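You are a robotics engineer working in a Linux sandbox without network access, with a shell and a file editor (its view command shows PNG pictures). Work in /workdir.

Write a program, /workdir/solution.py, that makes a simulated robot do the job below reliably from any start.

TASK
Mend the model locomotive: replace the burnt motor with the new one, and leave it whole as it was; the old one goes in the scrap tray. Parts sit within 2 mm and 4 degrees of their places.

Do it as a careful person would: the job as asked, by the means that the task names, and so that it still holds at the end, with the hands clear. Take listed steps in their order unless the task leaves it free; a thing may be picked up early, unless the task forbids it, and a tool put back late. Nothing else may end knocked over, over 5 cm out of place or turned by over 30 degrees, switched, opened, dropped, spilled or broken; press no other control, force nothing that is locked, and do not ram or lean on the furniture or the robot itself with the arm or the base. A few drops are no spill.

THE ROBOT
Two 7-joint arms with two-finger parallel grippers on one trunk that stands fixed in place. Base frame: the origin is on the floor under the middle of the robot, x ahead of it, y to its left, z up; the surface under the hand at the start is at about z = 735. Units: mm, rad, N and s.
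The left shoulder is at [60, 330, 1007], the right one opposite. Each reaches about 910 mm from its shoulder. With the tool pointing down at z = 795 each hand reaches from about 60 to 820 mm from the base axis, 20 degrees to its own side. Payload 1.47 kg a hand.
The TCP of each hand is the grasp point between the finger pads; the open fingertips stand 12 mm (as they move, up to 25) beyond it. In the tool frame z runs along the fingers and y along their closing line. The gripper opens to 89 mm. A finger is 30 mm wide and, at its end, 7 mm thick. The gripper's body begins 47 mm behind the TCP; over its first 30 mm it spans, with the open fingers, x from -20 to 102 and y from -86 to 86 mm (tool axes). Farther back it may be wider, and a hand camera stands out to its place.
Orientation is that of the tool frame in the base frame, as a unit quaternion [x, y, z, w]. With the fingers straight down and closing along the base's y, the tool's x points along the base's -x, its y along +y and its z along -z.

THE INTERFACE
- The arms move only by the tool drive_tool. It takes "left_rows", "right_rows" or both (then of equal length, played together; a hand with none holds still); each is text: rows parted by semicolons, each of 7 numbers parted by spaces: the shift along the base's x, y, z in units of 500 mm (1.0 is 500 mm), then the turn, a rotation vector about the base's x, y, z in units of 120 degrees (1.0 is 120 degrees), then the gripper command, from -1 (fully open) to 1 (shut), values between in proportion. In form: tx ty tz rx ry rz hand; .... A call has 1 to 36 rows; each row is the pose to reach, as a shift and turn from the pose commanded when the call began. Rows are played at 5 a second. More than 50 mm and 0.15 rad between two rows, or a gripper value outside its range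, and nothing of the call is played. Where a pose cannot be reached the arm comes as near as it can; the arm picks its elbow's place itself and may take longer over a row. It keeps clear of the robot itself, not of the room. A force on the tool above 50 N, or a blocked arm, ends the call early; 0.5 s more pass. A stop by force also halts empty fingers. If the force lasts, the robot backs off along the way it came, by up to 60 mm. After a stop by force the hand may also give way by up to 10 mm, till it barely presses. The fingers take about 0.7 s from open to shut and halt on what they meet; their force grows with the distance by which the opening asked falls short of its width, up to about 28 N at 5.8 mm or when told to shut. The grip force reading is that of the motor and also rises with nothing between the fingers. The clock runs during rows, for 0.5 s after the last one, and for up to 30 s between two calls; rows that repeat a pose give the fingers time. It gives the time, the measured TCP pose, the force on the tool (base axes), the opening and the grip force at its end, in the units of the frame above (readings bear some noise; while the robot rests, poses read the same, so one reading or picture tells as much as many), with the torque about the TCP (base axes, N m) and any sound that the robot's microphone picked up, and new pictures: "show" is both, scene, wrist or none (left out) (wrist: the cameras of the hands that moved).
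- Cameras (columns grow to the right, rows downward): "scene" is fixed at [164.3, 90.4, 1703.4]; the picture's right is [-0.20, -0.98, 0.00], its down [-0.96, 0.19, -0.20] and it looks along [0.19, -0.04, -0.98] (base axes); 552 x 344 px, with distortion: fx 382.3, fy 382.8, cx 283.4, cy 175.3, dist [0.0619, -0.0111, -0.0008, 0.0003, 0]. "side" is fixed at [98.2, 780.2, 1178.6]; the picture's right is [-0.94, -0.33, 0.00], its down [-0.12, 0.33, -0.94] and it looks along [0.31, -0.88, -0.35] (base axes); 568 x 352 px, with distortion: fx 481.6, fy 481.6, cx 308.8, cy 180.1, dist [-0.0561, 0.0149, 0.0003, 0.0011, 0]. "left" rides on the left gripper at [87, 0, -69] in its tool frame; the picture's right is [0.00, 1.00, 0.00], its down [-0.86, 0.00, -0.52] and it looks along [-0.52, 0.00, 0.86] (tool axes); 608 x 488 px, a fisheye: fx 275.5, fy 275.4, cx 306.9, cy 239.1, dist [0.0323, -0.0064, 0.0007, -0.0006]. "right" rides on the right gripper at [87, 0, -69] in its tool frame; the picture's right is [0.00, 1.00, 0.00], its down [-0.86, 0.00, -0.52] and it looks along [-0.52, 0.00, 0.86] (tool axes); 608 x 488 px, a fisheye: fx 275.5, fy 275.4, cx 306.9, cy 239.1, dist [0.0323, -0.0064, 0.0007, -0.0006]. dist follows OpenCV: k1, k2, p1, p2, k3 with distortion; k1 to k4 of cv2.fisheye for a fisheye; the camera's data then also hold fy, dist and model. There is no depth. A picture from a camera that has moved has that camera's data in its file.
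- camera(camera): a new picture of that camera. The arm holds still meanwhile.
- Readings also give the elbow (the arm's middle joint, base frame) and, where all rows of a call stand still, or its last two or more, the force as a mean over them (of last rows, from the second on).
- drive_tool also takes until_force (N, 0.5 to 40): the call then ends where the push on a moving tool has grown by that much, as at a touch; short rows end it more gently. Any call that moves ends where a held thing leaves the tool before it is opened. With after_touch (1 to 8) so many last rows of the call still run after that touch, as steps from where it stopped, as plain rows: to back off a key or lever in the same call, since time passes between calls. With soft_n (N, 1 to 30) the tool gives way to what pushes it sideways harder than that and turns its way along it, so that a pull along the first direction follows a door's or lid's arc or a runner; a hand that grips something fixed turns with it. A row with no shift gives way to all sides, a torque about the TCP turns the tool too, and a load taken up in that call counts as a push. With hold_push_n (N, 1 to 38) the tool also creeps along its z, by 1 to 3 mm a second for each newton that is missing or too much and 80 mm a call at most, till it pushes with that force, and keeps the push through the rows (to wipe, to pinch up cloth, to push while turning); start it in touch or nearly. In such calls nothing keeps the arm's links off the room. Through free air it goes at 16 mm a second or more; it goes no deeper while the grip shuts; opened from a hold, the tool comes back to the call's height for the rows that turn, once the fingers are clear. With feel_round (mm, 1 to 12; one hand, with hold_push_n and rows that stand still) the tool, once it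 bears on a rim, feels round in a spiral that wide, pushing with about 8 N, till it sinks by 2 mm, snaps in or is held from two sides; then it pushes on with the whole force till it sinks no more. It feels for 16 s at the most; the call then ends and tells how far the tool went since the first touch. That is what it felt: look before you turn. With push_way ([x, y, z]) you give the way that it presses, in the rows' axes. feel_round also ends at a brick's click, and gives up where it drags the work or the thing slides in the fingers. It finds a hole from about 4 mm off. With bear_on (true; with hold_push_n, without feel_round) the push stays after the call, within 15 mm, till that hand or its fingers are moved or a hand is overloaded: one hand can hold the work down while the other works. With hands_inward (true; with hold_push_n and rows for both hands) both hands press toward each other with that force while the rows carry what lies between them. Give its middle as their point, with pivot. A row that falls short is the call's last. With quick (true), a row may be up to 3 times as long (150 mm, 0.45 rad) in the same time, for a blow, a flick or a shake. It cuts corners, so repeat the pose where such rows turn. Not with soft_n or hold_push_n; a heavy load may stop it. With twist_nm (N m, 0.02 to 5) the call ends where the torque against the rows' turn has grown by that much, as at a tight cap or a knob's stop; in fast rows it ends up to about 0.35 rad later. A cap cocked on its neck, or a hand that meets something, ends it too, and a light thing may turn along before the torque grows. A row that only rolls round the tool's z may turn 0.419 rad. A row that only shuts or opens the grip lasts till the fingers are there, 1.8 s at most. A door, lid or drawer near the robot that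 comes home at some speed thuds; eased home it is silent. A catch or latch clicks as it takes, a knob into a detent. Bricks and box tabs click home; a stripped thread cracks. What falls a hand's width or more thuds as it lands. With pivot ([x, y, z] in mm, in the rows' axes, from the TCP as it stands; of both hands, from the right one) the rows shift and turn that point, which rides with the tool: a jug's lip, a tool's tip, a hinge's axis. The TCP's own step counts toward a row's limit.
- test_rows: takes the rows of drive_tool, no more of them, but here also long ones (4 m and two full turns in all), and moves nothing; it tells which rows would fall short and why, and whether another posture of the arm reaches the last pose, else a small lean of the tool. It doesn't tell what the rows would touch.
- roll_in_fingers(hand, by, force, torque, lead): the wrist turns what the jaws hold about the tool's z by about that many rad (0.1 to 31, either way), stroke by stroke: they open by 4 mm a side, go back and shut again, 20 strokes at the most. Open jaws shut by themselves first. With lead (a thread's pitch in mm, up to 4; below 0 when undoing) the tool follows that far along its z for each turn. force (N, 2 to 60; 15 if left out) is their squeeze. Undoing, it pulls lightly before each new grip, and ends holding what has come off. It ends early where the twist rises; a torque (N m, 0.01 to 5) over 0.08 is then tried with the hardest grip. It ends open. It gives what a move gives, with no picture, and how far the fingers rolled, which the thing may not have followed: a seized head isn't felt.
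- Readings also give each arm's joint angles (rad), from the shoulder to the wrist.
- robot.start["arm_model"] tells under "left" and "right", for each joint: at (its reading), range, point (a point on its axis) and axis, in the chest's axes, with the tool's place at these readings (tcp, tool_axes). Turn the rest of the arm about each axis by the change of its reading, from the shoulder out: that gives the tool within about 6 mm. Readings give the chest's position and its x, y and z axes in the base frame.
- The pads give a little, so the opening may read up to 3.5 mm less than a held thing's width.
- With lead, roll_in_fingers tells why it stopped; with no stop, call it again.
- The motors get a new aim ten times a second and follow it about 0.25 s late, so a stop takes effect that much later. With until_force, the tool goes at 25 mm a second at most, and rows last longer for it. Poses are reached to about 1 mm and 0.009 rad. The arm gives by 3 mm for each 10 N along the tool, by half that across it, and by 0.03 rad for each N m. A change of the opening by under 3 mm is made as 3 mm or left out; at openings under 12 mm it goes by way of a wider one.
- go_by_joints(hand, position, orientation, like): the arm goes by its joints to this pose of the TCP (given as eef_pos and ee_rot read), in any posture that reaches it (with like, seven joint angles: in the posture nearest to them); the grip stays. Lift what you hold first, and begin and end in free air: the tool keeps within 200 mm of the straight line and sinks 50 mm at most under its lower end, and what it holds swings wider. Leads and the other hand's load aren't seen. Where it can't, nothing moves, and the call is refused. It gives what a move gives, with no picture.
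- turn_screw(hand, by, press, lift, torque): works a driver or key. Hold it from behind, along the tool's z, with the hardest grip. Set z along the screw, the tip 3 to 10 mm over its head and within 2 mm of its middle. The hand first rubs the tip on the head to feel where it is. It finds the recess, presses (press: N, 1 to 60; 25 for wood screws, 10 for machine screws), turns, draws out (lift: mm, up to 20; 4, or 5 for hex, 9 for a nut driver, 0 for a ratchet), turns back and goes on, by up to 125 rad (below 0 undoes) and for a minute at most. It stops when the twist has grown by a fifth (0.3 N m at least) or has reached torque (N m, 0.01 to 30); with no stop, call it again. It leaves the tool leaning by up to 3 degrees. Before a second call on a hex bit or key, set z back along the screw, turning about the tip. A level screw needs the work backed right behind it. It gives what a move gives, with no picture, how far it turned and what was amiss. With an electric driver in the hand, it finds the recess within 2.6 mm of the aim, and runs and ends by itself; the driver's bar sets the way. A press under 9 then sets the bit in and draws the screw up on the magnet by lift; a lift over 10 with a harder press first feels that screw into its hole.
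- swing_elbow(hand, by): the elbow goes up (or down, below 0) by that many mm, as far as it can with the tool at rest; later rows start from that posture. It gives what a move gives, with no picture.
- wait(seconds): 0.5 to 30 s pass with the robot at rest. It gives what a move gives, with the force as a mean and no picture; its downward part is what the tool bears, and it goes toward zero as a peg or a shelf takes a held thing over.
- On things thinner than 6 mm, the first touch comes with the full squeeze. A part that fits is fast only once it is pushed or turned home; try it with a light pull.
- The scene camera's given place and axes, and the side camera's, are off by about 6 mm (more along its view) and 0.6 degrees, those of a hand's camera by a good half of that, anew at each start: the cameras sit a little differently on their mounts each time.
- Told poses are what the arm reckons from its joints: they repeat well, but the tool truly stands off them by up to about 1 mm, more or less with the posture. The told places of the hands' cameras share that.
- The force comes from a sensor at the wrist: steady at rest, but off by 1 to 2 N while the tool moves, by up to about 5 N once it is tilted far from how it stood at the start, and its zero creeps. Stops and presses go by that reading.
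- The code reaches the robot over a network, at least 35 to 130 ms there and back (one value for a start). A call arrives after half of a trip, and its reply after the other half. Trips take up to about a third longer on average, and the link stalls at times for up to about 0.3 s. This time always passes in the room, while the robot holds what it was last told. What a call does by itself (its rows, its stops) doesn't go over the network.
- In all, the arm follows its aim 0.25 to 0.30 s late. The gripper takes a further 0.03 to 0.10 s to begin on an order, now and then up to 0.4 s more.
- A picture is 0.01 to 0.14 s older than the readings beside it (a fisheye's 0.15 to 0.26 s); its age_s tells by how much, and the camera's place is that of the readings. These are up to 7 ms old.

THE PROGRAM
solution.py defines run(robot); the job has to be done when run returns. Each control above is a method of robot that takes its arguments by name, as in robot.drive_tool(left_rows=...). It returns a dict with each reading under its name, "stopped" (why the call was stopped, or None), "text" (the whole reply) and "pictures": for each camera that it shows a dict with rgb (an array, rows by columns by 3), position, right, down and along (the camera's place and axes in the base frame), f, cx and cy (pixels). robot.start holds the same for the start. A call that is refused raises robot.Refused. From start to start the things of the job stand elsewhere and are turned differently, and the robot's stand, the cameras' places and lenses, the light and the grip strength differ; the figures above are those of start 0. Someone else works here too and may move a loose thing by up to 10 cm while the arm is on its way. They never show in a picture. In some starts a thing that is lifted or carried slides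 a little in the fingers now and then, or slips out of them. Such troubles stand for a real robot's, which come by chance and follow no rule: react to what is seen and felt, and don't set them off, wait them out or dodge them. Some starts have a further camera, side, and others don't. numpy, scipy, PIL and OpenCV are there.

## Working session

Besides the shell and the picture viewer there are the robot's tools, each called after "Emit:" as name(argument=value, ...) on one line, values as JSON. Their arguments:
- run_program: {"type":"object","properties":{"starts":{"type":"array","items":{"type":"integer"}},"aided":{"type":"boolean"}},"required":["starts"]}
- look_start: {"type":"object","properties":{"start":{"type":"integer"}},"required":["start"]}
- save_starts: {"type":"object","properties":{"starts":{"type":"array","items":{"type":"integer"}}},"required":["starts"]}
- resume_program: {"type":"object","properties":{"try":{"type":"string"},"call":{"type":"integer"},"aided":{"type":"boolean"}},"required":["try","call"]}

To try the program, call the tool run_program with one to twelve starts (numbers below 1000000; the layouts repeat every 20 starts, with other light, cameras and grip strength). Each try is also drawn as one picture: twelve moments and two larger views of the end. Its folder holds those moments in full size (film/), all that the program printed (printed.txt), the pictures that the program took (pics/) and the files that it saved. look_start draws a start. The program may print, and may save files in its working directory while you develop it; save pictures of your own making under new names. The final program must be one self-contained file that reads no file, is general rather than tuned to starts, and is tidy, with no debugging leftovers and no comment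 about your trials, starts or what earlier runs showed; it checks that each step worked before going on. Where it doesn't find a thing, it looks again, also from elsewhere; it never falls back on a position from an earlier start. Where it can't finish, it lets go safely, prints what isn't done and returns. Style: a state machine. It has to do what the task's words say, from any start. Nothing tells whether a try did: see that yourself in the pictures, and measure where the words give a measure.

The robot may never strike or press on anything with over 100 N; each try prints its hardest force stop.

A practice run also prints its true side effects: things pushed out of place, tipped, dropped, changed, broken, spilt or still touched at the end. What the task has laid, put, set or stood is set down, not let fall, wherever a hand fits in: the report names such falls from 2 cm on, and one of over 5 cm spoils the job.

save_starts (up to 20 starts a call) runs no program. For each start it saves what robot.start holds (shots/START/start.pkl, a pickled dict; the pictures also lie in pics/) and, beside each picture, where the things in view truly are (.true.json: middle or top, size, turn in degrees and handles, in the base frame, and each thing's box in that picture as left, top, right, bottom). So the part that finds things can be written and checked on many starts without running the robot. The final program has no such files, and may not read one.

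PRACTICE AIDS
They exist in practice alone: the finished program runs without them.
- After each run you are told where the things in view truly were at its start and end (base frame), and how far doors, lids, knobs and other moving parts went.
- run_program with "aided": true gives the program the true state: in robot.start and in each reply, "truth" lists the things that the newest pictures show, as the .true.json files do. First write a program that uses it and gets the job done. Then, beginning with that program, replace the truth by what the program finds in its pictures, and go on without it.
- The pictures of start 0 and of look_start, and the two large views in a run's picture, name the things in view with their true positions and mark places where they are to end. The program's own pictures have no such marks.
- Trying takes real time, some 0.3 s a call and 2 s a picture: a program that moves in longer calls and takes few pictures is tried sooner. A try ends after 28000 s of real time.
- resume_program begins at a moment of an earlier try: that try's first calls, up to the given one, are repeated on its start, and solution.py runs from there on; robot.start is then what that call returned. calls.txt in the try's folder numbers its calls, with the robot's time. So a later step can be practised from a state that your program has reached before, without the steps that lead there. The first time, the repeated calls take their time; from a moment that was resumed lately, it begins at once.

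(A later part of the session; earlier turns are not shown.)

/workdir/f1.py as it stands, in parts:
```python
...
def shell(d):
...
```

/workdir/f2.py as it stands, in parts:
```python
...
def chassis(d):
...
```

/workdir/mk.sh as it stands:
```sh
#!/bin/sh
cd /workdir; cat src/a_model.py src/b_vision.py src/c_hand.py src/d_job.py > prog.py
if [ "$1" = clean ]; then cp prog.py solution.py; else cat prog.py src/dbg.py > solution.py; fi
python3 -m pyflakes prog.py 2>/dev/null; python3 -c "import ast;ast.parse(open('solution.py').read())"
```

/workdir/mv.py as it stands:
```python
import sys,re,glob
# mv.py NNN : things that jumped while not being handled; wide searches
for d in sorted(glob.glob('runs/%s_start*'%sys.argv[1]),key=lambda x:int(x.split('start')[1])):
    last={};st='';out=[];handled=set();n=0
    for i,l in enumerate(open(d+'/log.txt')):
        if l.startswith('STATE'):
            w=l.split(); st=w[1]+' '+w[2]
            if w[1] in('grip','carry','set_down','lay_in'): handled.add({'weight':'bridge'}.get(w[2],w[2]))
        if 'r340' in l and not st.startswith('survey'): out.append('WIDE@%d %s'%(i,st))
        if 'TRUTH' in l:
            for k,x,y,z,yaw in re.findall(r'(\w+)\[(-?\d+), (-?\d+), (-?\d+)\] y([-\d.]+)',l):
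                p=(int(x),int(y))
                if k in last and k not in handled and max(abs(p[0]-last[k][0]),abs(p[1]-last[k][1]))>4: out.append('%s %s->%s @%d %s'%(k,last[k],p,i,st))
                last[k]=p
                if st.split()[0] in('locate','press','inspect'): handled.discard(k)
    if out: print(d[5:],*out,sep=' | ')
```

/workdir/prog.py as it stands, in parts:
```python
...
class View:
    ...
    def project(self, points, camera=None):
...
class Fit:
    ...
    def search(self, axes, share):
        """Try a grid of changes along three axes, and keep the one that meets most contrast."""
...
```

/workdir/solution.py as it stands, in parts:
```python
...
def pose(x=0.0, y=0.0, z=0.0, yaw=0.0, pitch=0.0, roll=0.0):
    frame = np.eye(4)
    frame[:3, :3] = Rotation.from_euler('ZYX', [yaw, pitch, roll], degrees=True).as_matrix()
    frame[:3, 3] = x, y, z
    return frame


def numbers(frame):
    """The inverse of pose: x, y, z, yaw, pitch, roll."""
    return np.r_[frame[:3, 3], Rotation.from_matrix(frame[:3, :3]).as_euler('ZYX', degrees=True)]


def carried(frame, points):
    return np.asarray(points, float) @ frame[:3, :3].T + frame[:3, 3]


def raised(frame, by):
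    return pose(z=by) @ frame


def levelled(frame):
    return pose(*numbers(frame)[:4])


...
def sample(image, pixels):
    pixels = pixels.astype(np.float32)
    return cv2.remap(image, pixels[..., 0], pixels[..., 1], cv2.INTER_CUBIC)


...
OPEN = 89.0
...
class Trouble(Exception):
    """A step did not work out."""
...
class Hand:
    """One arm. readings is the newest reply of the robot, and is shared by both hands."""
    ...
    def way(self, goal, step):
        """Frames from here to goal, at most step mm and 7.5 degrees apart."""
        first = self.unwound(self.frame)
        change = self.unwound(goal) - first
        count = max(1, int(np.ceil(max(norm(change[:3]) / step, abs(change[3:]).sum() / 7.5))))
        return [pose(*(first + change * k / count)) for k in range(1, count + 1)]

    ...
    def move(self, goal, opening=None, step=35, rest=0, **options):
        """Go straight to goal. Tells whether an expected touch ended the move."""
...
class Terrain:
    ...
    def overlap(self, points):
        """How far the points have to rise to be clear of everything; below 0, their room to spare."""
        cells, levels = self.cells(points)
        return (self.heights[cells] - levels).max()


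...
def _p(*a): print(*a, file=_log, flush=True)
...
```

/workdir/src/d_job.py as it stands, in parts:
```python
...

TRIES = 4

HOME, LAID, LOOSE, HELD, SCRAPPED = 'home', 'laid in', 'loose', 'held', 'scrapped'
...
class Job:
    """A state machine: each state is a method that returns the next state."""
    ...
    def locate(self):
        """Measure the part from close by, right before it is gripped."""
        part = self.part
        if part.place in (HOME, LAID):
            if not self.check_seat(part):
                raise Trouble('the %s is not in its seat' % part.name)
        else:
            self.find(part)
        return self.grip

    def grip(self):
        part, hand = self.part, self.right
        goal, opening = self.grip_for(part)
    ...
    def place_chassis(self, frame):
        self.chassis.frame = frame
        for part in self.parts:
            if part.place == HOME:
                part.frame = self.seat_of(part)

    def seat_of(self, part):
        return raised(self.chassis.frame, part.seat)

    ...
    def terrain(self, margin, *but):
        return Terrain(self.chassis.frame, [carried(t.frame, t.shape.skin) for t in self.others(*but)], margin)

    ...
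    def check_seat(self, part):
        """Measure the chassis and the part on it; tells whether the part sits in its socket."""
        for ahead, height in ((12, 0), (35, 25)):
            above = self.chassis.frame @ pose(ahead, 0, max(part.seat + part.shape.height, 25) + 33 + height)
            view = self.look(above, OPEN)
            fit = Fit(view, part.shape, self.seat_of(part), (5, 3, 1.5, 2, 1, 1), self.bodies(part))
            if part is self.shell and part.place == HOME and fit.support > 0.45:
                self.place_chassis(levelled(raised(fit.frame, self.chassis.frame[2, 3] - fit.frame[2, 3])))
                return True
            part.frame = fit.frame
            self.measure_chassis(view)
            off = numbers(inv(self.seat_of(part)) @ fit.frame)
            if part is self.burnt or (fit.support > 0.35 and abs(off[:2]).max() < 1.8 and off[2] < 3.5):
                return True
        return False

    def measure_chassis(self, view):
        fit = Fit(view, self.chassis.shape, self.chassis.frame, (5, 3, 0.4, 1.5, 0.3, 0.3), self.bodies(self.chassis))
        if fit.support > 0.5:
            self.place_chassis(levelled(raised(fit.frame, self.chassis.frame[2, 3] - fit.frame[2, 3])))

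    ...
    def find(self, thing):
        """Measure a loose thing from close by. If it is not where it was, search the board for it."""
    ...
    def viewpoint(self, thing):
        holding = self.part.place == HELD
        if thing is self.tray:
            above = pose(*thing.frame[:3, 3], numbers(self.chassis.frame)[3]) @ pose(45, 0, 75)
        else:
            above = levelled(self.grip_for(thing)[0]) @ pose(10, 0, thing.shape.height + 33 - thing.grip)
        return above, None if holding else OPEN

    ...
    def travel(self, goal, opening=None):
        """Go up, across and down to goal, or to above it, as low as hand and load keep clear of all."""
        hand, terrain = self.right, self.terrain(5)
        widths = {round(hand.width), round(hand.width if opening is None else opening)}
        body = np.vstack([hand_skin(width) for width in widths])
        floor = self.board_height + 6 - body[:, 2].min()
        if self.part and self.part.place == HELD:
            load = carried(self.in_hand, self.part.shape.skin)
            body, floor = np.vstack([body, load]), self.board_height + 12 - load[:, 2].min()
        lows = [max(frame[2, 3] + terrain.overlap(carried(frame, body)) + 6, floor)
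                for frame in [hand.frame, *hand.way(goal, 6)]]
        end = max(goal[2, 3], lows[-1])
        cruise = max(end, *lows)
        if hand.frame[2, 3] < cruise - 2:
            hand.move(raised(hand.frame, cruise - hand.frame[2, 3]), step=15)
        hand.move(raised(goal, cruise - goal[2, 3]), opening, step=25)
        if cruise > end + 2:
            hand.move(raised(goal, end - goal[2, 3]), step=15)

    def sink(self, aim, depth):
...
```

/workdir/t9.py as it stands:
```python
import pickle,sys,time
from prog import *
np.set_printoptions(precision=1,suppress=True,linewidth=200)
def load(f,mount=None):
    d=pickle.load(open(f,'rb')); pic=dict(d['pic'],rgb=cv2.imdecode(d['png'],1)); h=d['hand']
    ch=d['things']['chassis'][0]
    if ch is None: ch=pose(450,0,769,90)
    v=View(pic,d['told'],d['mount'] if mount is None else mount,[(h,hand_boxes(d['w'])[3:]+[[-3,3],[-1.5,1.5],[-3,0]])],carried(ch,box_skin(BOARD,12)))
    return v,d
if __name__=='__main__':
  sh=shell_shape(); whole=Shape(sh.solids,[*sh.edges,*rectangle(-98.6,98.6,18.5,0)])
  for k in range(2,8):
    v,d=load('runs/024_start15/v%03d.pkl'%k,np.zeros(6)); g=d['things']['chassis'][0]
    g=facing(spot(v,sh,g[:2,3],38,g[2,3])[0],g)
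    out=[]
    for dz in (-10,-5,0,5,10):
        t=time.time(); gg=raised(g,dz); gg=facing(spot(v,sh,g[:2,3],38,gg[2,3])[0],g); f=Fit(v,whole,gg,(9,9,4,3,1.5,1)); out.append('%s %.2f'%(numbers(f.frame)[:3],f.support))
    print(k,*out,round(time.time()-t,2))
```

```bash
cd /workdir && python3 - <<'E'
p='src/d_job.py'; s=open(p).read()
old=s[s.index("            if part is self.shell and part.place == HOME and fit.support"):s.index("    def measure_chassis")]
s=s.replace(old,'''            if part is not self.shell:
                self.measure_chassis(view)
            elif part.place == HOME and fit.support > 0.45:
                self.place_chassis(levelled(raised(fit.frame, self.chassis.frame[2, 3] - fit.frame[2, 3])))
            off = numbers(inv(self.seat_of(part)) @ fit.frame)
            if part is self.burnt or (fit.support > 0.35 and (abs(off[:3]) < (3, 2, 3.5)).all()):
                part.frame = self.seat_of(part) @ pose(z=0 if part.place == HOME else off[2])
                return True
        return False

''')
s=s.replace("""        else:
            self.find(part)
        return self.grip
""","""        else:
            self.find(part)
        return self.choose if part.place == SCRAPPED else self.grip
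""")
s=s.replace("""        self.find(part)
        if self.goal == SCRAPPED and part.place != SCRAPPED:
            return self.locate
        return self.choose
""","""        self.find(part)
        return self.choose
""")
s=s.replace("""        floor = self.board_height + 6 - body[:, 2].min()
        if self.part and self.part.place == HELD:
            load = carried(self.in_hand, self.part.shape.skin)
            body, floor = np.vstack([body, load]), self.board_height + 12 - load[:, 2].min()
        lows = [max(frame[2, 3] + terrain.overlap(carried(frame, body)) + 6, floor)
                for frame in [hand.frame, *hand.way(goal, 6)]]
        end = max(goal[2, 3], lows[-1])
        cruise = max(end, *lows)
        if hand.frame[2, 3] < cruise - 2:
            hand.move(raised(hand.frame, cruise - hand.frame[2, 3]), step=15)
        hand.move(raised(goal, cruise - goal[2, 3]), opening, step=25)
        if cruise > end + 2:
            hand.move(raised(goal, end - goal[2, 3]), step=15)
""","""        loaded = self.part and self.part.place == HELD
        if loaded:
            body = np.vstack([body, carried(self.in_hand, self.part.shape.skin)])

        def lowest(frame, over_board):
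            points = carried(frame, body)
            return frame[2, 3] + max(terrain.overlap(points) + 6, self.board_height + over_board - points[:, 2].min())

        # A loose thing may have been moved, so a longer way passes over the tallest of them everywhere.
        headroom = self.shell.shape.height + 5 if norm((goal - hand.frame)[:2, 3]) > 25 else 10
        end = max(goal[2, 3], lowest(goal, 10))
        cruise = max(end, *[lowest(frame, headroom) for frame in [hand.frame, *hand.way(goal, 6)]])
        if hand.frame[2, 3] < cruise - 2:
            hand.move(raised(hand.frame, cruise - hand.frame[2, 3]), step=15)
        hand.move(raised(goal, cruise - goal[2, 3]), opening, step=15 if loaded else 30)
        if cruise > end + 2:
            hand.move(raised(goal, max(end, min(cruise, lowest(goal, 60))) - goal[2, 3]), step=20)
            if hand.move(raised(goal, end - goal[2, 3]), step=5, until_force=4):
                raise Trouble('something is in the way')
""")
s=s.replace("pose(10, 0, thing.shape.height + 33 - thing.grip)","pose(10, 0, max(thing.shape.height + 33, 60) - thing.grip)")
open(p,'w').write(s)
E
cat > src/drop.py <<'E'

# ---- drop hook: lets go of the part at a random moment of a carry
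import random as _rnd
_R = {'on': False, 'done': set()}
_carry = Job.carry
def _dcarry(self):
    if 'rng' not in _R: _R['rng'] = _rnd.Random(str(self.robot.start['right_joint angles']) + SEED)
    key = (self.part.name, self.goal)
    _R['on'] = key not in _R['done'] and _R['rng'].random() < DROP_P.get(self.part.name, DROP_P['*']); _R['done'].add(key)
    _R['left'] = _R['rng'].uniform(20, 190)
    try: return _carry(self)
    finally: _R['on'] = False
_dcarry.__name__ = 'carry'; Job.carry = _dcarry
_play2 = Hand.play
def _drop_play(self, frames, opening=None, **o):
    if _R['on'] and self.side == 'right':
        last = self.frame
        for k, f in enumerate(frames):
            _R['left'] -= norm((f - last)[:3, 3]); last = f
            if _R['left'] < 0:
                _R['on'] = False; here, rows, w = self.frame, [], self.width
                for j, g in enumerate(frames[:k + 4] + [frames[:k + 4][-1]] * 3):
                    turn = Rotation.from_matrix(g[:3, :3] @ here[:3, :3].T).as_rotvec() / np.radians(120)
                    rows.append(' '.join('%.6f' % v for v in np.r_[(g - here)[:3, 3] / 500, turn, 1 if j < k else 1 - 2 * (w + 10) / OPEN]))
                self.readings.update(self.robot.drive_tool(right_rows=';'.join(rows))); _J['n'] += 1
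                _play2(self, _rnd.sample([raised(self.frame, 30)], 1) * 4, 0)
                _play2(self, [raised(self.frame, 40)] * 3, show='both')
                j = _J['job']; nm = {'weight': 'bridge'}.get(j.part.name, j.part.name.split()[0])
                for t in self.readings.get('truth', []):
                    if nm in t['name'] and 'centre' in t:
                        _p('DROP', j.part.name, j.goal, 'at', carried(inv(j.chassis.frame), t['centre']), 'yaw', t.get('yaw'), 'tilt', t.get('tilt'), 'call', _J['n'])
                raise Trouble('the right hand was stopped: the held thing left the tool (hook)')
    return _play2(self, frames, opening, **o)
Hand.play = _drop_play
E
cat > dr.sh <<'E'
#!/bin/sh
# dr.sh "{'*':1}" seed : solution.py with the drop hook
cd /workdir; ./mk.sh; echo "DROP_P = $1; SEED = '$2'" >> solution.py; cat src/drop.py >> solution.py
E
chmod +x dr.sh; ./dr.sh "{'*':1,'shell':0.4,'decoder':0.5}" a; sed -i 's/^TRIES = 4/TRIES = 2/' solution.py
```

```text
(no output)
```

Emit:
run_program(starts=[20,21,22,23,24,25,26,27,28,29,30,31], aided=true)

```text
start 20: the program ran to its end; ended at 261 s after 164 calls; force stops 0; side effects: none; picture: runs/029_start20/film.png
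truly, at the start (base frame, mm): new motor middle [389.0, -29.0, 754.0], turned -175.0 degrees; locomotive shell middle [450.0, 15.0, 790.0], turned -90.0 degrees; scrap tray top [335.0, 180.0, 748.0], turned -90.0 degrees; locomotive chassis middle [450.0, 15.0, 770.0], turned -90.0 degrees; scrap tray middle [335.0, 180.0, 756.0], turned -90.0 degrees; cream project board middle [510.0, 15.0, 749.0], turned -90.0 degrees; blue lead middle [540.0, 421.0, 737.0]; locomotive leaflet middle [667.0, 15.0, 877.0], turned -90.0 degrees; yellow lead middle [625.0, 421.0, 737.0]; blue plug middle [520.0, 575.0, 741.0], turned -180.0 degrees; blue plug middle [560.0, 575.0, 741.0], turned -180.0 degrees; yellow plug middle [605.0, 575.0, 741.0], turned -180.0 degrees
truly, at the end (base frame, mm): new motor middle [387.0, -24.0, 754.0], turned -160.0 degrees; bridge weight middle [392.0, -75.0, 754.0], turned -77.0 degrees; decoder board middle [325.0, 34.0, 753.0], turned -90.0 degrees; locomotive shell middle [516.0, -134.0, 765.0], turned -90.0 degrees; burnt motor middle [450.0, 15.0, 775.0], turned -90.0 degrees; scrap tray top [335.0, 180.0, 748.0], turned -90.0 degrees; blue lead middle [540.0, 421.0, 737.0]; yellow lead middle [625.0, 421.0, 737.0]; locomotive leaflet middle [667.0, 15.0, 877.0], turned -90.0 degrees; scrap tray middle [335.0, 180.0, 756.0], turned -90.0 degrees; blue plug middle [520.0, 575.0, 741.0], turned -180.0 degrees; locomotive chassis middle [450.0, 15.0, 770.0], turned -90.0 degrees; blue plug middle [560.0, 575.0, 741.0], turned -180.0 degrees; cream project board middle [510.0, 15.0, 749.0], turned -90.0 degrees; yellow plug middle [605.0, 575.0, 741.0], turned -180.0 degrees; yellow plug middle [645.0, 575.0, 741.0], turned -180.0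 degrees
carry: the right hand was stopped: the held thing left the tool (hook)
carry: the right hand was stopped: the held thing left the tool (hook)
locate: the right hand cannot reach its pose
locate: the right hand cannot reach its pose
The hands may not be clear: the right hand cannot reach its pose
Not done: the new motor is not in place; the weight is not in place; the decoder is not in place; the shell is not in place; the burnt motor is not in the scrap tray

start 21: the program ran to its end; ended at 228 s after 133 calls; force stops 0; side effects: none; picture: runs/029_start21/film.png
truly, at the start (base frame, mm): new motor middle [343.0, -204.0, 754.0], turned -172.0 degrees; locomotive shell middle [400.0, -35.0, 790.0], turned -90.0 degrees; scrap tray top [295.0, -42.0, 748.0], turned 119.0 degrees; locomotive chassis middle [400.0, -35.0, 770.0], turned -90.0 degrees; scrap tray middle [295.0, -42.0, 756.0], turned 119.0 degrees; locomotive leaflet middle [617.0, -35.0, 877.0], turned -90.0 degrees; cream project board middle [460.0, -35.0, 749.0], turned -90.0 degrees; blue lead middle [490.0, 371.0, 737.0]
truly, at the end (base frame, mm): new motor middle [343.0, -204.0, 754.0], turned -172.0 degrees; bridge weight middle [400.0, -35.0, 780.0], turned -90.0 degrees; decoder board middle [358.0, -10.0, 753.0], turned -75.0 degrees; locomotive shell middle [467.0, -185.0, 765.0], turned -90.0 degrees; scrap tray top [295.0, -42.0, 748.0], turned 118.0 degrees; blue lead middle [490.0, 371.0, 737.0]; yellow lead middle [575.0, 371.0, 737.0]; blue plug middle [470.0, 525.0, 741.0], turned -180.0 degrees; blue plug middle [510.0, 525.0, 741.0], turned -180.0 degrees; yellow plug middle [555.0, 525.0, 741.0], turned -180.0 degrees; yellow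 plug middle [595.0, 525.0, 741.0], turned -180.0 degrees; locomotive chassis middle [400.0, -35.0, 770.0], turned -90.0 degrees; cream project board middle [460.0, -35.0, 749.0], turned -90.0 degrees; scrap tray middle [295.0, -42.0, 756.0], turned 118.0 degrees; locomotive leaflet middle [617.0, -35.0, 877.0], turned -90.0 degrees
carry: the right hand was stopped: the held thing left the tool (hook)
locate: the decoder is not to be found
locate: the decoder is not to be found
Not done: the new motor is not in place; the decoder is not in place; the shell is not in place; the burnt motor is not in the scrap tray

start 22: the program ran to its end; ended at 262 s after 157 calls; force stops 0; side effects: none; picture: runs/029_start22/film.png
truly, at the start (base frame, mm): new motor middle [469.0, -49.0, 754.0], turned 96.0 degrees; locomotive shell middle [400.0, 15.0, 790.0], turned -90.0 degrees; scrap tray top [307.0, 53.0, 748.0], turned 93.0 degrees; locomotive leaflet middle [617.0, 15.0, 877.0], turned -90.0 degrees; locomotive chassis middle [400.0, 15.0, 770.0], turned -90.0 degrees; scrap tray middle [307.0, 53.0, 756.0], turned 93.0 degrees; cream project board middle [460.0, 15.0, 749.0], turned -90.0 degrees; blue lead middle [490.0, 421.0, 737.0]; yellow lead middle [575.0, 421.0, 737.0]
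truly, at the end (base frame, mm): new motor middle [470.0, -49.0, 754.0], turned 92.0 degrees; bridge weight middle [449.0, -13.0, 754.0], turned -108.0 degrees; decoder board middle [250.0, -103.0, 753.0], turned -90.0 degrees; locomotive shell middle [326.0, -118.0, 765.0], turned -90.0 degrees; burnt motor middle [400.0, 15.0, 775.0], turned -90.0 degrees; scrap tray top [307.0, 53.0, 748.0], turned 93.0 degrees; blue lead middle [490.0, 421.0, 737.0]; locomotive leaflet middle [617.0, 15.0, 877.0], turned -90.0 degrees; yellow lead middle [575.0, 421.0, 737.0]; blue plug middle [470.0, 575.0, 741.0], turned -180.0 degrees; blue plug middle [510.0, 575.0, 741.0], turned -180.0 degrees; locomotive chassis middle [400.0, 15.0, 770.0], turned -90.0 degrees; cream project board middle [460.0, 15.0, 749.0], turned -90.0 degrees; yellow plug middle [555.0, 575.0, 741.0], turned -180.0 degrees; yellow plug middle [595.0, 575.0, 741.0], turned -180.0 degrees; scrap tray middle [307.0, 53.0, 756.0], turned 93.0 degrees
carry: the right hand was stopped: the held thing left the tool (hook)
carry: the right hand was stopped: the held thing left the tool (hook)
locate: the right hand cannot reach its pose
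locate: the right hand cannot reach its pose
The hands may not be clear: the right hand cannot reach its pose
Not done: the new motor is not in place; the weight is not in place; the decoder is not in place; the shell is not in place; the burnt motor is not in the scrap tray

start 23: the program ran to its end; ended at 177 s after 102 calls; force stops 0; side effects: none; picture: runs/029_start23/film.png
truly, at the start (base frame, mm): new motor middle [240.0, -97.0, 754.0], turned 122.0 degrees; locomotive shell middle [400.0, -35.0, 790.0], turned -90.0 degrees; scrap tray top [285.0, 130.0, 748.0], turned -90.0 degrees; locomotive chassis middle [400.0, -35.0, 770.0], turned -90.0 degrees; locomotive leaflet middle [617.0, -35.0, 877.0], turned -90.0 degrees; scrap tray middle [285.0, 130.0, 756.0], turned -90.0 degrees; cream project board middle [460.0, -35.0, 749.0], turned -90.0 degrees; blue lead middle [490.0, 371.0, 737.0]; yellow lead middle [575.0, 371.0, 737.0]
truly, at the end (base frame, mm): new motor middle [240.0, -97.0, 754.0], turned 122.0 degrees; decoder board middle [400.0, -34.0, 792.0], turned -90.0 degrees; locomotive shell middle [401.0, -72.0, 801.0], turned -91.0 degrees; scrap tray top [285.0, 130.0, 748.0], turned -90.0 degrees; blue lead middle [490.0, 371.0, 737.0]; yellow lead middle [575.0, 371.0, 737.0]; scrap tray middle [285.0, 130.0, 756.0], turned -90.0 degrees; blue plug middle [470.0, 525.0, 741.0], turned -180.0 degrees; locomotive leaflet middle [617.0, -35.0, 877.0], turned -90.0 degrees; blue plug middle [510.0, 525.0, 741.0], turned -180.0 degrees; locomotive chassis middle [400.0, -34.0, 770.0], turned -90.0 degrees; yellow plug middle [555.0, 525.0, 741.0], turned -180.0 degrees; cream project board middle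 [460.0, -35.0, 749.0], turned -90.0 degrees; yellow plug middle [595.0, 525.0, 741.0], turned -180.0 degrees
carry: the right hand was stopped: the held thing left the tool (hook)
locate: the shell is not to be found
locate: the right hand cannot reach its pose
Not done: the new motor is not in place; the shell is not in place; the burnt motor is not in the scrap tray

start 24: the program ran to its end; ended at 228 s after 132 calls; force stops 0; side effects: none; picture: runs/029_start24/film.png
truly, at the start (base frame, mm): new motor middle [334.0, -136.0, 754.0], turned 168.0 degrees; locomotive shell middle [400.0, 15.0, 790.0], turned -90.0 degrees; scrap tray top [285.0, 180.0, 748.0], turned -90.0 degrees; locomotive chassis middle [400.0, 15.0, 770.0], turned -90.0 degrees; locomotive leaflet middle [617.0, 15.0, 877.0], turned -90.0 degrees; cream project board middle [460.0, 15.0, 749.0], turned -90.0 degrees; scrap tray middle [285.0, 180.0, 756.0], turned -90.0 degrees; blue lead middle [490.0, 421.0, 737.0]; yellow lead middle [575.0, 421.0, 737.0]
truly, at the end (base frame, mm): new motor middle [334.0, -136.0, 754.0], turned 168.0 degrees; bridge weight middle [400.0, 15.0, 780.0], turned -90.0 degrees; decoder board middle [433.0, -8.0, 755.0], turned -87.0 degrees; locomotive shell middle [311.0, 2.0, 765.0], turned -90.0 degrees; burnt motor middle [400.0, 15.0, 775.0], turned -90.0 degrees; scrap tray top [285.0, 180.0, 748.0], turned -90.0 degrees; blue lead middle [490.0, 421.0, 737.0]; yellow lead middle [575.0, 421.0, 737.0]; scrap tray middle [285.0, 180.0, 756.0], turned -90.0 degrees; blue plug middle [470.0, 575.0, 741.0], turned -180.0 degrees; blue plug middle [510.0, 575.0, 741.0], turned -180.0 degrees; yellow plug middle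 [555.0, 575.0, 741.0], turned -180.0 degrees; yellow plug middle [595.0, 575.0, 741.0], turned -180.0 degrees; locomotive chassis middle [400.0, 15.0, 770.0], turned -90.0 degrees; cream project board middle [460.0, 15.0, 749.0], turned -90.0 degrees; locomotive leaflet middle [617.0, 15.0, 877.0], turned -90.0 degrees
carry: the right hand was stopped: the held thing left the tool (hook)
locate: the decoder is not to be found
locate: the decoder is not to be found
Not done: the new motor is not in place; the decoder is not in place; the shell is not in place; the burnt motor is not in the scrap tray

start 25: the program ran to its end; ended at 317 s after 206 calls; force stops 0; side effects: none; picture: runs/029_start25/film.png
truly, at the start (base frame, mm): new motor middle [329.0, 25.0, 754.0], turned -43.0 degrees; locomotive shell middle [400.0, 15.0, 790.0], turned -90.0 degrees; scrap tray top [285.0, 180.0, 748.0], turned -90.0 degrees; locomotive leaflet middle [617.0, 15.0, 877.0], turned -90.0 degrees; locomotive chassis middle [400.0, 15.0, 770.0], turned -90.0 degrees; cream project board middle [460.0, 15.0, 749.0], turned -90.0 degrees; scrap tray middle [285.0, 180.0, 756.0], turned -90.0 degrees; blue lead middle [490.0, 421.0, 737.0]; yellow lead middle [575.0, 421.0, 737.0]
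truly, at the end (base frame, mm): new motor middle [331.0, 23.0, 754.0], turned -45.0 degrees; bridge weight middle [269.0, -48.0, 755.0], turned -90.0 degrees; decoder board middle [330.0, -103.0, 753.0], turned -90.0 degrees; locomotive shell middle [467.0, -134.0, 765.0], turned -90.0 degrees; burnt motor middle [309.0, 72.0, 752.0], turned -96.0 degrees; scrap tray top [285.0, 180.0, 748.0], turned -90.0 degrees; locomotive chassis middle [399.0, 14.0, 770.0], turned -90.0 degrees; scrap tray middle [285.0, 180.0, 756.0], turned -90.0 degrees; blue lead middle [490.0, 421.0, 737.0]; cream project board middle [460.0, 15.0, 749.0], turned -90.0 degrees; yellow lead middle [575.0, 421.0, 737.0]; blue plug middle [470.0, 575.0, 741.0], turned -180.0 degrees; locomotive leaflet middle [617.0, 15.0, 877.0], turned -90.0 degrees; blue plug middle [510.0, 575.0, 741.0], turned -180.0 degrees; yellow plug middle [555.0, 575.0, 741.0], turned -180.0 degrees; yellow plug middle [595.0, 575.0, 741.0], turned -180.0 degrees
carry: the right hand was stopped: the held thing left the tool (hook)
carry: the right hand was stopped: the held thing left the tool (hook)
grip: the fingers did not close on the burnt motor
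grip: the fingers did not close on the burnt motor
Not done: the new motor is not in place; the weight is not in place; the decoder is not in place; the shell is not in place; the burnt motor is not in the scrap tray

start 26: the program ran to its end; ended at 237 s after 143 calls; force stops 0; side effects: none; picture: runs/029_start26/film.png
truly, at the start (base frame, mm): new motor middle [437.0, -114.0, 754.0], turned 135.0 degrees; locomotive shell middle [450.0, 65.0, 790.0], turned -90.0 degrees; scrap tray top [358.0, 101.0, 748.0], turned -94.0 degrees; blue lead middle [540.0, 471.0, 737.0]; scrap tray middle [358.0, 101.0, 756.0], turned -94.0 degrees; locomotive chassis middle [450.0, 65.0, 770.0], turned -90.0 degrees; cream project board middle [510.0, 65.0, 749.0], turned -90.0 degrees; locomotive leaflet middle [667.0, 65.0, 877.0], turned -90.0 degrees; yellow lead middle [625.0, 471.0, 737.0]; blue plug middle [520.0, 625.0, 741.0], turned -180.0 degrees; blue plug middle [560.0, 625.0, 741.0], turned -180.0 degrees
truly, at the end (base frame, mm): new motor middle [437.0, -114.0, 754.0], turned 135.0 degrees; bridge weight middle [365.0, 215.0, 755.0], turned -26.0 degrees; decoder board middle [521.0, -13.0, 753.0], turned -90.0 degrees; locomotive shell middle [356.0, -69.0, 765.0], turned -90.0 degrees; burnt motor middle [449.0, 65.0, 775.0], turned -90.0 degrees; scrap tray top [358.0, 100.0, 748.0], turned -94.0 degrees; scrap tray middle [358.0, 100.0, 756.0], turned -94.0 degrees; blue lead middle [540.0, 471.0, 737.0]; locomotive chassis middle [449.0, 65.0, 770.0], turned -90.0 degrees; yellow lead middle [625.0, 471.0, 737.0]; cream project board middle [510.0, 65.0, 749.0], turned -90.0 degrees; blue plug middle [520.0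, 625.0, 741.0], turned -180.0 degrees; blue plug middle [560.0, 625.0, 741.0], turned -180.0 degrees; yellow plug middle [605.0, 625.0, 741.0], turned -180.0 degrees; locomotive leaflet middle [667.0, 65.0, 877.0], turned -90.0 degrees; yellow plug middle [645.0, 625.0, 741.0], turned -180.0 degrees
carry: the right hand was stopped: the held thing left the tool (hook)
grip: the fingers did not close on the weight
grip: the fingers did not close on the weight
Not done: the new motor is not in place; the weight is not in place; the decoder is not in place; the shell is not in place; the burnt motor is not in the scrap tray

start 27: the program ran to its end; ended at 314 s after 178 calls; force stops 0; side effects: none; picture: runs/029_start27/film.png
truly, at the start (base frame, mm): new motor middle [395.0, -47.0, 754.0], turned 45.0 degrees; locomotive shell middle [450.0, 115.0, 790.0], turned -90.0 degrees; scrap tray top [335.0, 280.0, 748.0], turned -90.0 degrees; blue lead middle [540.0, 521.0, 737.0]; locomotive chassis middle [450.0, 115.0, 770.0], turned -90.0 degrees; locomotive leaflet middle [667.0, 115.0, 877.0], turned -90.0 degrees; yellow lead middle [625.0, 521.0, 737.0]; cream project board middle [510.0, 115.0, 749.0], turned -90.0 degrees; scrap tray middle [335.0, 280.0, 756.0], turned -90.0 degrees; blue plug middle [520.0, 675.0, 741.0], turned -180.0 degrees; blue plug middle [560.0, 675.0, 741.0], turned -180.0 degrees; yellow plug middle [605.0, 675.0, 741.0], turned -180.0 degrees; yellow plug middle [645.0, 675.0, 741.0], turned -180.0 degrees
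truly, at the end (base frame, mm): new motor middle [395.0, -47.0, 754.0], turned 45.0 degrees; bridge weight middle [293.0, 141.0, 755.0], turned -98.0 degrees; decoder board middle [520.0, 38.0, 753.0], turned -90.0 degrees; locomotive shell middle [361.0, 102.0, 765.0], turned -91.0 degrees; burnt motor middle [450.0, 115.0, 775.0], turned -90.0 degrees; scrap tray top [335.0, 280.0, 748.0], turned -90.0 degrees; scrap tray middle [335.0, 280.0, 756.0], turned -90.0 degrees; locomotive chassis middle [450.0, 115.0, 770.0], turned -90.0 degrees; blue lead middle [540.0, 521.0, 737.0]; yellow lead middle [625.0, 521.0, 737.0]; cream project board middle [510.0, 115.0, 749.0], turned -90.0 degrees; blue plug middle [520.0, 675.0, 741.0], turned -180.0 degrees; blue plug middle [560.0, 675.0, 741.0], turned -180.0 degrees; yellow plug middle [605.0, 675.0, 741.0], turned -180.0 degrees; yellow plug middle [645.0, 675.0, 741.0], turned -180.0 degrees; locomotive leaflet middle [667.0, 115.0, 877.0], turned -90.0 degrees
carry: the right hand was stopped: the held thing left the tool (hook)
carry: the right hand was stopped: the held thing left the tool (hook)
grip: the fingers did not close on the weight
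grip: the fingers did not close on the weight
Not done: the new motor is not in place; the weight is not in place; the decoder is not in place; the shell is not in place; the burnt motor is not in the scrap tray

start 28: the program ran to its end; ended at 231 s after 134 calls; force stops 0; side effects: none; picture: runs/029_start28/film.png
truly, at the start (base frame, mm): new motor middle [475.0, -118.0, 754.0], turned -59.0 degrees; locomotive shell middle [400.0, -85.0, 790.0], turned -90.0 degrees; scrap tray top [285.0, 80.0, 748.0], turned -90.0 degrees; locomotive chassis middle [400.0, -85.0, 770.0], turned -90.0 degrees; locomotive leaflet middle [617.0, -85.0, 877.0], turned -90.0 degrees; scrap tray middle [285.0, 80.0, 756.0], turned -90.0 degrees; cream project board middle [460.0, -85.0, 749.0], turned -90.0 degrees; blue lead middle [490.0, 321.0, 737.0]; yellow lead middle [575.0, 321.0, 737.0]
truly, at the end (base frame, mm): new motor middle [475.0, -118.0, 754.0], turned -59.0 degrees; bridge weight middle [401.0, -85.0, 780.0], turned -90.0 degrees; decoder board middle [282.0, -81.0, 753.0], turned -89.0 degrees; locomotive shell middle [312.0, -82.0, 765.0], turned -90.0 degrees; burnt motor middle [400.0, -85.0, 775.0], turned -90.0 degrees; scrap tray top [285.0, 80.0, 748.0], turned -90.0 degrees; blue lead middle [490.0, 321.0, 737.0]; yellow lead middle [575.0, 321.0, 737.0]; scrap tray middle [285.0, 80.0, 756.0], turned -90.0 degrees; blue plug middle [470.0, 475.0, 741.0], turned -180.0 degrees; blue plug middle [510.0, 475.0, 741.0], turned -180.0 degrees; yellow plug middle [555.0, 475.0, 741.0], turned -180.0 degrees; yellow plug middle [595.0, 475.0, 741.0], turned -180.0 degrees; locomotive chassis middle [400.0, -85.0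, 770.0], turned -90.0 degrees; cream project board middle [460.0, -85.0, 749.0], turned -90.0 degrees; locomotive leaflet middle [617.0, -85.0, 877.0], turned -90.0 degrees
carry: the right hand was stopped: the held thing left the tool (hook)
locate: the decoder is not to be found
locate: the decoder is not to be found
Not done: the new motor is not in place; the decoder is not in place; the shell is not in place; the burnt motor is not in the scrap tray

start 29: the program ran to its end; ended at 164 s after 97 calls; force stops 0; side effects: none; picture: runs/029_start29/film.png
truly, at the start (base frame, mm): new motor middle [431.0, -14.0, 754.0], turned 41.0 degrees; locomotive shell middle [500.0, -35.0, 790.0], turned -90.0 degrees; scrap tray top [385.0, 130.0, 748.0], turned -90.0 degrees; scrap tray middle [385.0, 130.0, 756.0], turned -90.0 degrees; locomotive chassis middle [500.0, -35.0, 770.0], turned -90.0 degrees; blue lead middle [590.0, 371.0, 737.0]; cream project board middle [560.0, -35.0, 749.0], turned -90.0 degrees; locomotive leaflet middle [717.0, -35.0, 877.0], turned -90.0 degrees; yellow lead middle [675.0, 371.0, 737.0]
truly, at the end (base frame, mm): new motor middle [431.0, -14.0, 754.0], turned 41.0 degrees; bridge weight middle [499.0, -35.0, 780.0], turned -90.0 degrees; decoder board middle [499.0, -35.0, 792.0], turned -90.0 degrees; locomotive shell middle [584.0, -129.0, 762.0], turned -87.0 degrees; burnt motor middle [499.0, -35.0, 775.0], turned -90.0 degrees; scrap tray top [385.0, 130.0, 748.0], turned -90.0 degrees; locomotive leaflet middle [727.0, -37.0, 877.0], turned -88.0 degrees; blue lead middle [590.0, 371.0, 737.0]; yellow lead middle [675.0, 371.0, 737.0]; scrap tray middle [385.0, 130.0, 756.0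], turned -90.0 degrees; cream project board middle [560.0, -35.0, 749.0], turned -90.0 degrees; locomotive chassis middle [499.0, -35.0, 770.0], turned -90.0 degrees; blue plug middle [570.0, 525.0, 741.0], turned -180.0 degrees; blue plug middle [610.0, 525.0, 741.0], turned -180.0 degrees; yellow plug middle [655.0, 525.0, 741.0], turned -180.0 degrees; yellow plug middle [695.0, 525.0, 741.0], turned -180.0 degrees
carry: the right hand was stopped: the held thing left the tool (hook)
locate: the right hand cannot reach its pose
locate: the right hand cannot reach its pose
The hands may not be clear: the right hand cannot reach its pose
Not done: the new motor is not in place; the shell is not in place; the burnt motor is not in the scrap tray

start 30: the program ran to its end; ended at 228 s after 135 calls; force stops 0; side effects: none; picture: runs/029_start30/film.png
truly, at the start (base frame, mm): new motor middle [418.0, -178.0, 754.0], turned -132.0 degrees; locomotive shell middle [500.0, 15.0, 790.0], turned -90.0 degrees; scrap tray top [385.0, 180.0, 748.0], turned -90.0 degrees; blue lead middle [590.0, 421.0, 737.0]; yellow lead middle [675.0, 421.0, 737.0]; locomotive chassis middle [500.0, 15.0, 770.0], turned -90.0 degrees; scrap tray middle [385.0, 180.0, 756.0], turned -90.0 degrees; locomotive leaflet middle [717.0, 15.0, 877.0], turned -90.0 degrees; cream project board middle [560.0, 15.0, 749.0], turned -90.0 degrees; blue plug middle [610.0, 575.0, 741.0], turned -180.0 degrees; blue plug middle [570.0, 575.0, 741.0], turned -180.0 degrees; yellow plug middle [655.0, 575.0, 741.0], turned -180.0 degrees; yellow plug middle [695.0, 575.0, 741.0], turned -180.0 degrees
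truly, at the end (base frame, mm): new motor middle [418.0, -178.0, 754.0], turned -132.0 degrees; bridge weight middle [500.0, 15.0, 780.0], turned -90.0 degrees; decoder board middle [570.0, -13.0, 753.0], turned -90.0 degrees; locomotive shell middle [411.0, 2.0, 765.0], turned -90.0 degrees; scrap tray top [385.0, 180.0, 748.0], turned -90.0 degrees; blue lead middle [590.0, 421.0, 737.0]; yellow lead middle [675.0, 421.0, 737.0]; scrap tray middle [385.0, 180.0, 756.0], turned -90.0 degrees; blue plug middle [570.0, 575.0, 741.0], turned -180.0 degrees; blue plug middle [610.0, 575.0, 741.0], turned -180.0 degrees; yellow plug middle [655.0, 575.0, 741.0], turned -180.0 degrees; yellow plug middle [695.0, 575.0, 741.0], turned -180.0 degrees; locomotive chassis middle [499.0, 15.0, 770.0], turned -90.0 degrees; cream project board middle [560.0, 15.0, 749.0], turned -90.0 degrees; locomotive leaflet middle [717.0, 15.0, 877.0], turned -90.0 degrees
carry: the right hand was stopped: the held thing left the tool (hook)
locate: the decoder is not to be found
locate: the decoder is not to be found
Not done: the new motor is not in place; the decoder is not in place; the shell is not in place; the burnt motor is not in the scrap tray

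start 31: the program ran to its end; ended at 199 s after 112 calls; force stops 0; side effects: none; picture: runs/029_start31/film.png
truly, at the start (base frame, mm): new motor middle [274.0, -115.0, 754.0], turned -126.0 degrees; locomotive shell middle [400.0, -35.0, 790.0], turned -90.0 degrees; scrap tray top [285.0, 130.0, 748.0], turned -90.0 degrees; locomotive leaflet middle [617.0, -35.0, 877.0], turned -90.0 degrees; locomotive chassis middle [400.0, -35.0, 770.0], turned -90.0 degrees; scrap tray middle [285.0, 130.0, 756.0], turned -90.0 degrees; cream project board middle [460.0, -35.0, 749.0], turned -90.0 degrees; blue lead middle [490.0, 371.0, 737.0]; yellow lead middle [575.0, 371.0, 737.0]
truly, at the end (base frame, mm): new motor middle [274.0, -115.0, 754.0], turned -126.0 degrees; locomotive shell middle [400.0, -35.0, 792.0], turned -90.0 degrees; scrap tray top [285.0, 130.0, 748.0], turned -90.0 degrees; locomotive chassis middle [400.0, -35.0, 770.0], turned -90.0 degrees; blue lead middle [490.0, 371.0, 737.0]; cream project board middle [460.0, -35.0, 749.0], turned -90.0 degrees; locomotive leaflet middle [617.0, -35.0, 877.0], turned -90.0 degrees; yellow lead middle [575.0, 371.0, 737.0]; scrap tray middle [285.0, 130.0, 756.0], turned -90.0 degrees; blue plug middle [470.0, 525.0, 741.0], turned -180.0 degrees; blue plug middle [510.0, 525.0, 741.0], turned -180.0 degrees; yellow plug middle [555.0, 525.0, 741.0], turned -180.0 degrees; yellow plug middle [595.0, 525.0, 741.0], turned -180.0 degrees
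carry: the right hand was stopped: the held thing left the tool (hook)
locate: the shell is not to be found
locate: the shell is not to be found
Not done: the new motor is not in place; the shell is not in place; the burnt motor is not in the scrap tray
```

```bash
cd /workdir; grep DROP runs/029_start*/log.txt | sed 's/runs.029_start//; s/.log.txt//'; ls runs/029_start20/pics | tail -5; grep -A12 DROP runs/029_start20/log.txt | tail -12 | grep -v TRUTH | cut -c1-150; grep -B4 "TROUBLE locate" runs/029_start20/log.txt | grep -v TRUTH | cut -c1-150 | head -6
```

```text
20:DROP decoder loose at [ 17.5 126.  -16.3] yaw -90.0 tilt 0 call 102
20:DROP weight loose at [-90.5  58.5 -15.3] yaw -77.0 tilt 90 call 132
21:DROP decoder loose at [ 23.9  41.7 -15.9] yaw -75.0 tilt 180 call 99
22:DROP decoder loose at [-105.5  134.2  -15.5] yaw -87.0 tilt 0 call 95
22:DROP weight loose at [-29.  -49.2 -14.5] yaw -108.0 tilt 90 call 127
23:DROP shell loose at [-47.    0.1  31.7] yaw -90.0 tilt 11 call 65
24:DROP decoder loose at [-22.7 -32.4 -13.7] yaw -87.0 tilt 167 call 100
25:DROP weight loose at [-55.4 117.5 -13.7] yaw -92.0 tilt 0 call 122
25:DROP burnt motor scrapped at [ 56.4  92.8 -16.7] yaw -98.0 tilt 90 call 173
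26:DROP weight loose at [150.   84.2 -13.3] yaw -26.0 tilt 180 call 112
27:DROP decoder loose at [-77.8 -70.2 -15.3] yaw -89.0 tilt 0 call 98
27:DROP weight loose at [ 26.9 156.5 -13.3] yaw -98.0 tilt 180 call 128
28:DROP decoder loose at [  3.1 118.1 -15.9] yaw -89.0 tilt 180 call 102
29:DROP shell loose at [-93.9 -84.6  -6. ] yaw -87.0 tilt 89 call 67
30:DROP decoder loose at [-28.4 -70.3 -15.3] yaw -90.0 tilt 180 call 103
31:DROP shell loose at [ 0.6 -0.7 24. ] yaw -90.0 tilt 0 call 60
168_right.png
173_right.json
173_right.png
176_right.json
176_right.png
TROUBLE carry the right hand was stopped: the held thing left the tool (hook)
STATE recover weight t=217.7 J 0.7 -0.2 -0.1 2.4 -0.0 0.9 2.1 | -0.3 0.2 -0.2 2.1 0.9 1.6 -2.5 mount 
    133 l n1 [451.1 350.4 944.   89.3  62.1  -0.5] e [ 0.3  0.6 -0.1 -0.2  0.1 -0. ] F [0.5 0.6 0.9] T [0.07, 0.03, -0.02] w 44.7 L0.9 
    134 l n1 [452.3 350.8 945.   90.8  61.9   1.1] e [-0.4 -0.6  0.8  0.4 -0.1  0.3] F [0.5 0.5 0.4] T [0.0, 0.03, -0.02] w 44.7 L0.4 
    135 r n3 [ 389.  -127.7  933.9 -270.3   -0.4    0.2] e [-0.3  0.6 -0.5  0.   0.  -0. ] F [ 0.  -0.2 -0.2] T [0.04, 0.0, 0.0] w 0.0 L0.6 
STATE locate weight t=220.6 J 0.7 -0.2 -0.1 2.4 -0.0 1.0 2.1 | -0.3 0.2 -0.2 2.1 0.9 1.6 -2.5 mount 
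    136 r n5 [ 389.5 -117.1  804.3 -270.2    0.1    0.1] e [ 0.1 -0.1 -0.   0.2  0.1  0.1] F [-0.1 -0.4  0.2] T [0.07, -0.02, 0.0] w 88.7 L0.4 
    137 r n4 [ 389.6 -117.1  804.8 -270.2    0.2   -0. ] e [-0.  -0.1  0.5 -0.   0.1 -0.1] F [-0.1 -0.4  0.2] T [0.07, -0.01, 0.0] w 88.7 L0.5  show
  SPOT v17 h23 r38 [394.  -89.6 744.3 -60. ] 0.28
  FIT v17 h23 [397.6 -87.7 744.3 112.1  -0.    0. ] chg [-0.1 -4.1  0.  -7.9 -0.   0. ] sup 0.29 slack 7 0.7
    138 r n13 [ 389.7 -117.   999.3 -270.2    0.     0. ] e [ 0.1 -0.1  0.  -0.  -0.2  0. ] F [ 0.  -0.2 -0.1] T [0.03, -0.01, 0.0] w 88.7 L0.2 
  SPOT v20 h23 r340 [736.4 199.  744.3  70. ] 0.46
    148 r n3 [ 381.1   85.9 1042.4 -270.     0.1    0.2] e [-0.5  0.6 -0.  -0.   0.  -0. ] F [ 0.  -0.4  0. ] T [0.05, -0.01, 0.0] w 88.7 L0.4 
    149 r n13 [ 527.6  135.9 1041.9 -278.    -0.1    0.1] e [-140.7  174.6   -0.5   12.    -0.1    0.1] F [ 0.1 -0.2  0.1] T [0.03, 0.02, 0.0] w 88.7 
TROUBLE locate the right hand cannot reach its pose
--
    154 r n3 [ 527.4  135.6  979.6 -278.     0.1    0.2] e [-0.4 -0.2 -0.7 -0.   0.  -0. ] F [-0.2 -0.4  0. ] T [0.06, -0.04, -0.01] w 88.7 L0.1 
```

```bash
cd /workdir && cat > t10.py <<'E'
import pickle,sys,re
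from t9 import *
ims=[]
for s,name in ((20,'bridge'),(21,'decoder'),(22,'bridge'),(23,'shell'),(24,'decoder'),(25,'burnt'),(26,'bridge'),(27,'bridge'),(28,'decoder'),(29,'shell'),(30,'decoder'),(31,'shell')):
    L=open('runs/029_start%d/log.txt'%s).read(); L=L[L.rindex('DROP'):]
    k=int(re.search(r'SPOT v(\d+)',L).group(1))
    v,d=load('runs/029_start%d/v%03d.pkl'%(s,k))
    t=[t for t in d['truth'] if name in t['name'] and 'centre' in t][0]
    p=v.project(np.array([t['centre']],float))[0].astype(int)
    im=np.pad(v.lens['rgb'][:,:,::-1],((160,160),(160,160),(0,0)))[p[1]:p[1]+320,p[0]+40:p[0]+280].copy()
    cv2.putText(im,'%d t%d'%(s,t['tilt']),(3,14),0,.5,(0,255,255),1); ims.append(im)
print(t)
cv2.imwrite('m.png',np.vstack([np.hstack(ims[:6]),np.hstack(ims[6:])]))
E
python3 t10.py
```

```text
{'name': 'locomotive shell', 'centre': [400.0, -35.0, 792.0], 'size': [165.0, 37.0, 43.0], 'yaw': -90.0, 'tilt': 0, 'foot_top_z': [770.0, 813.0]}
```

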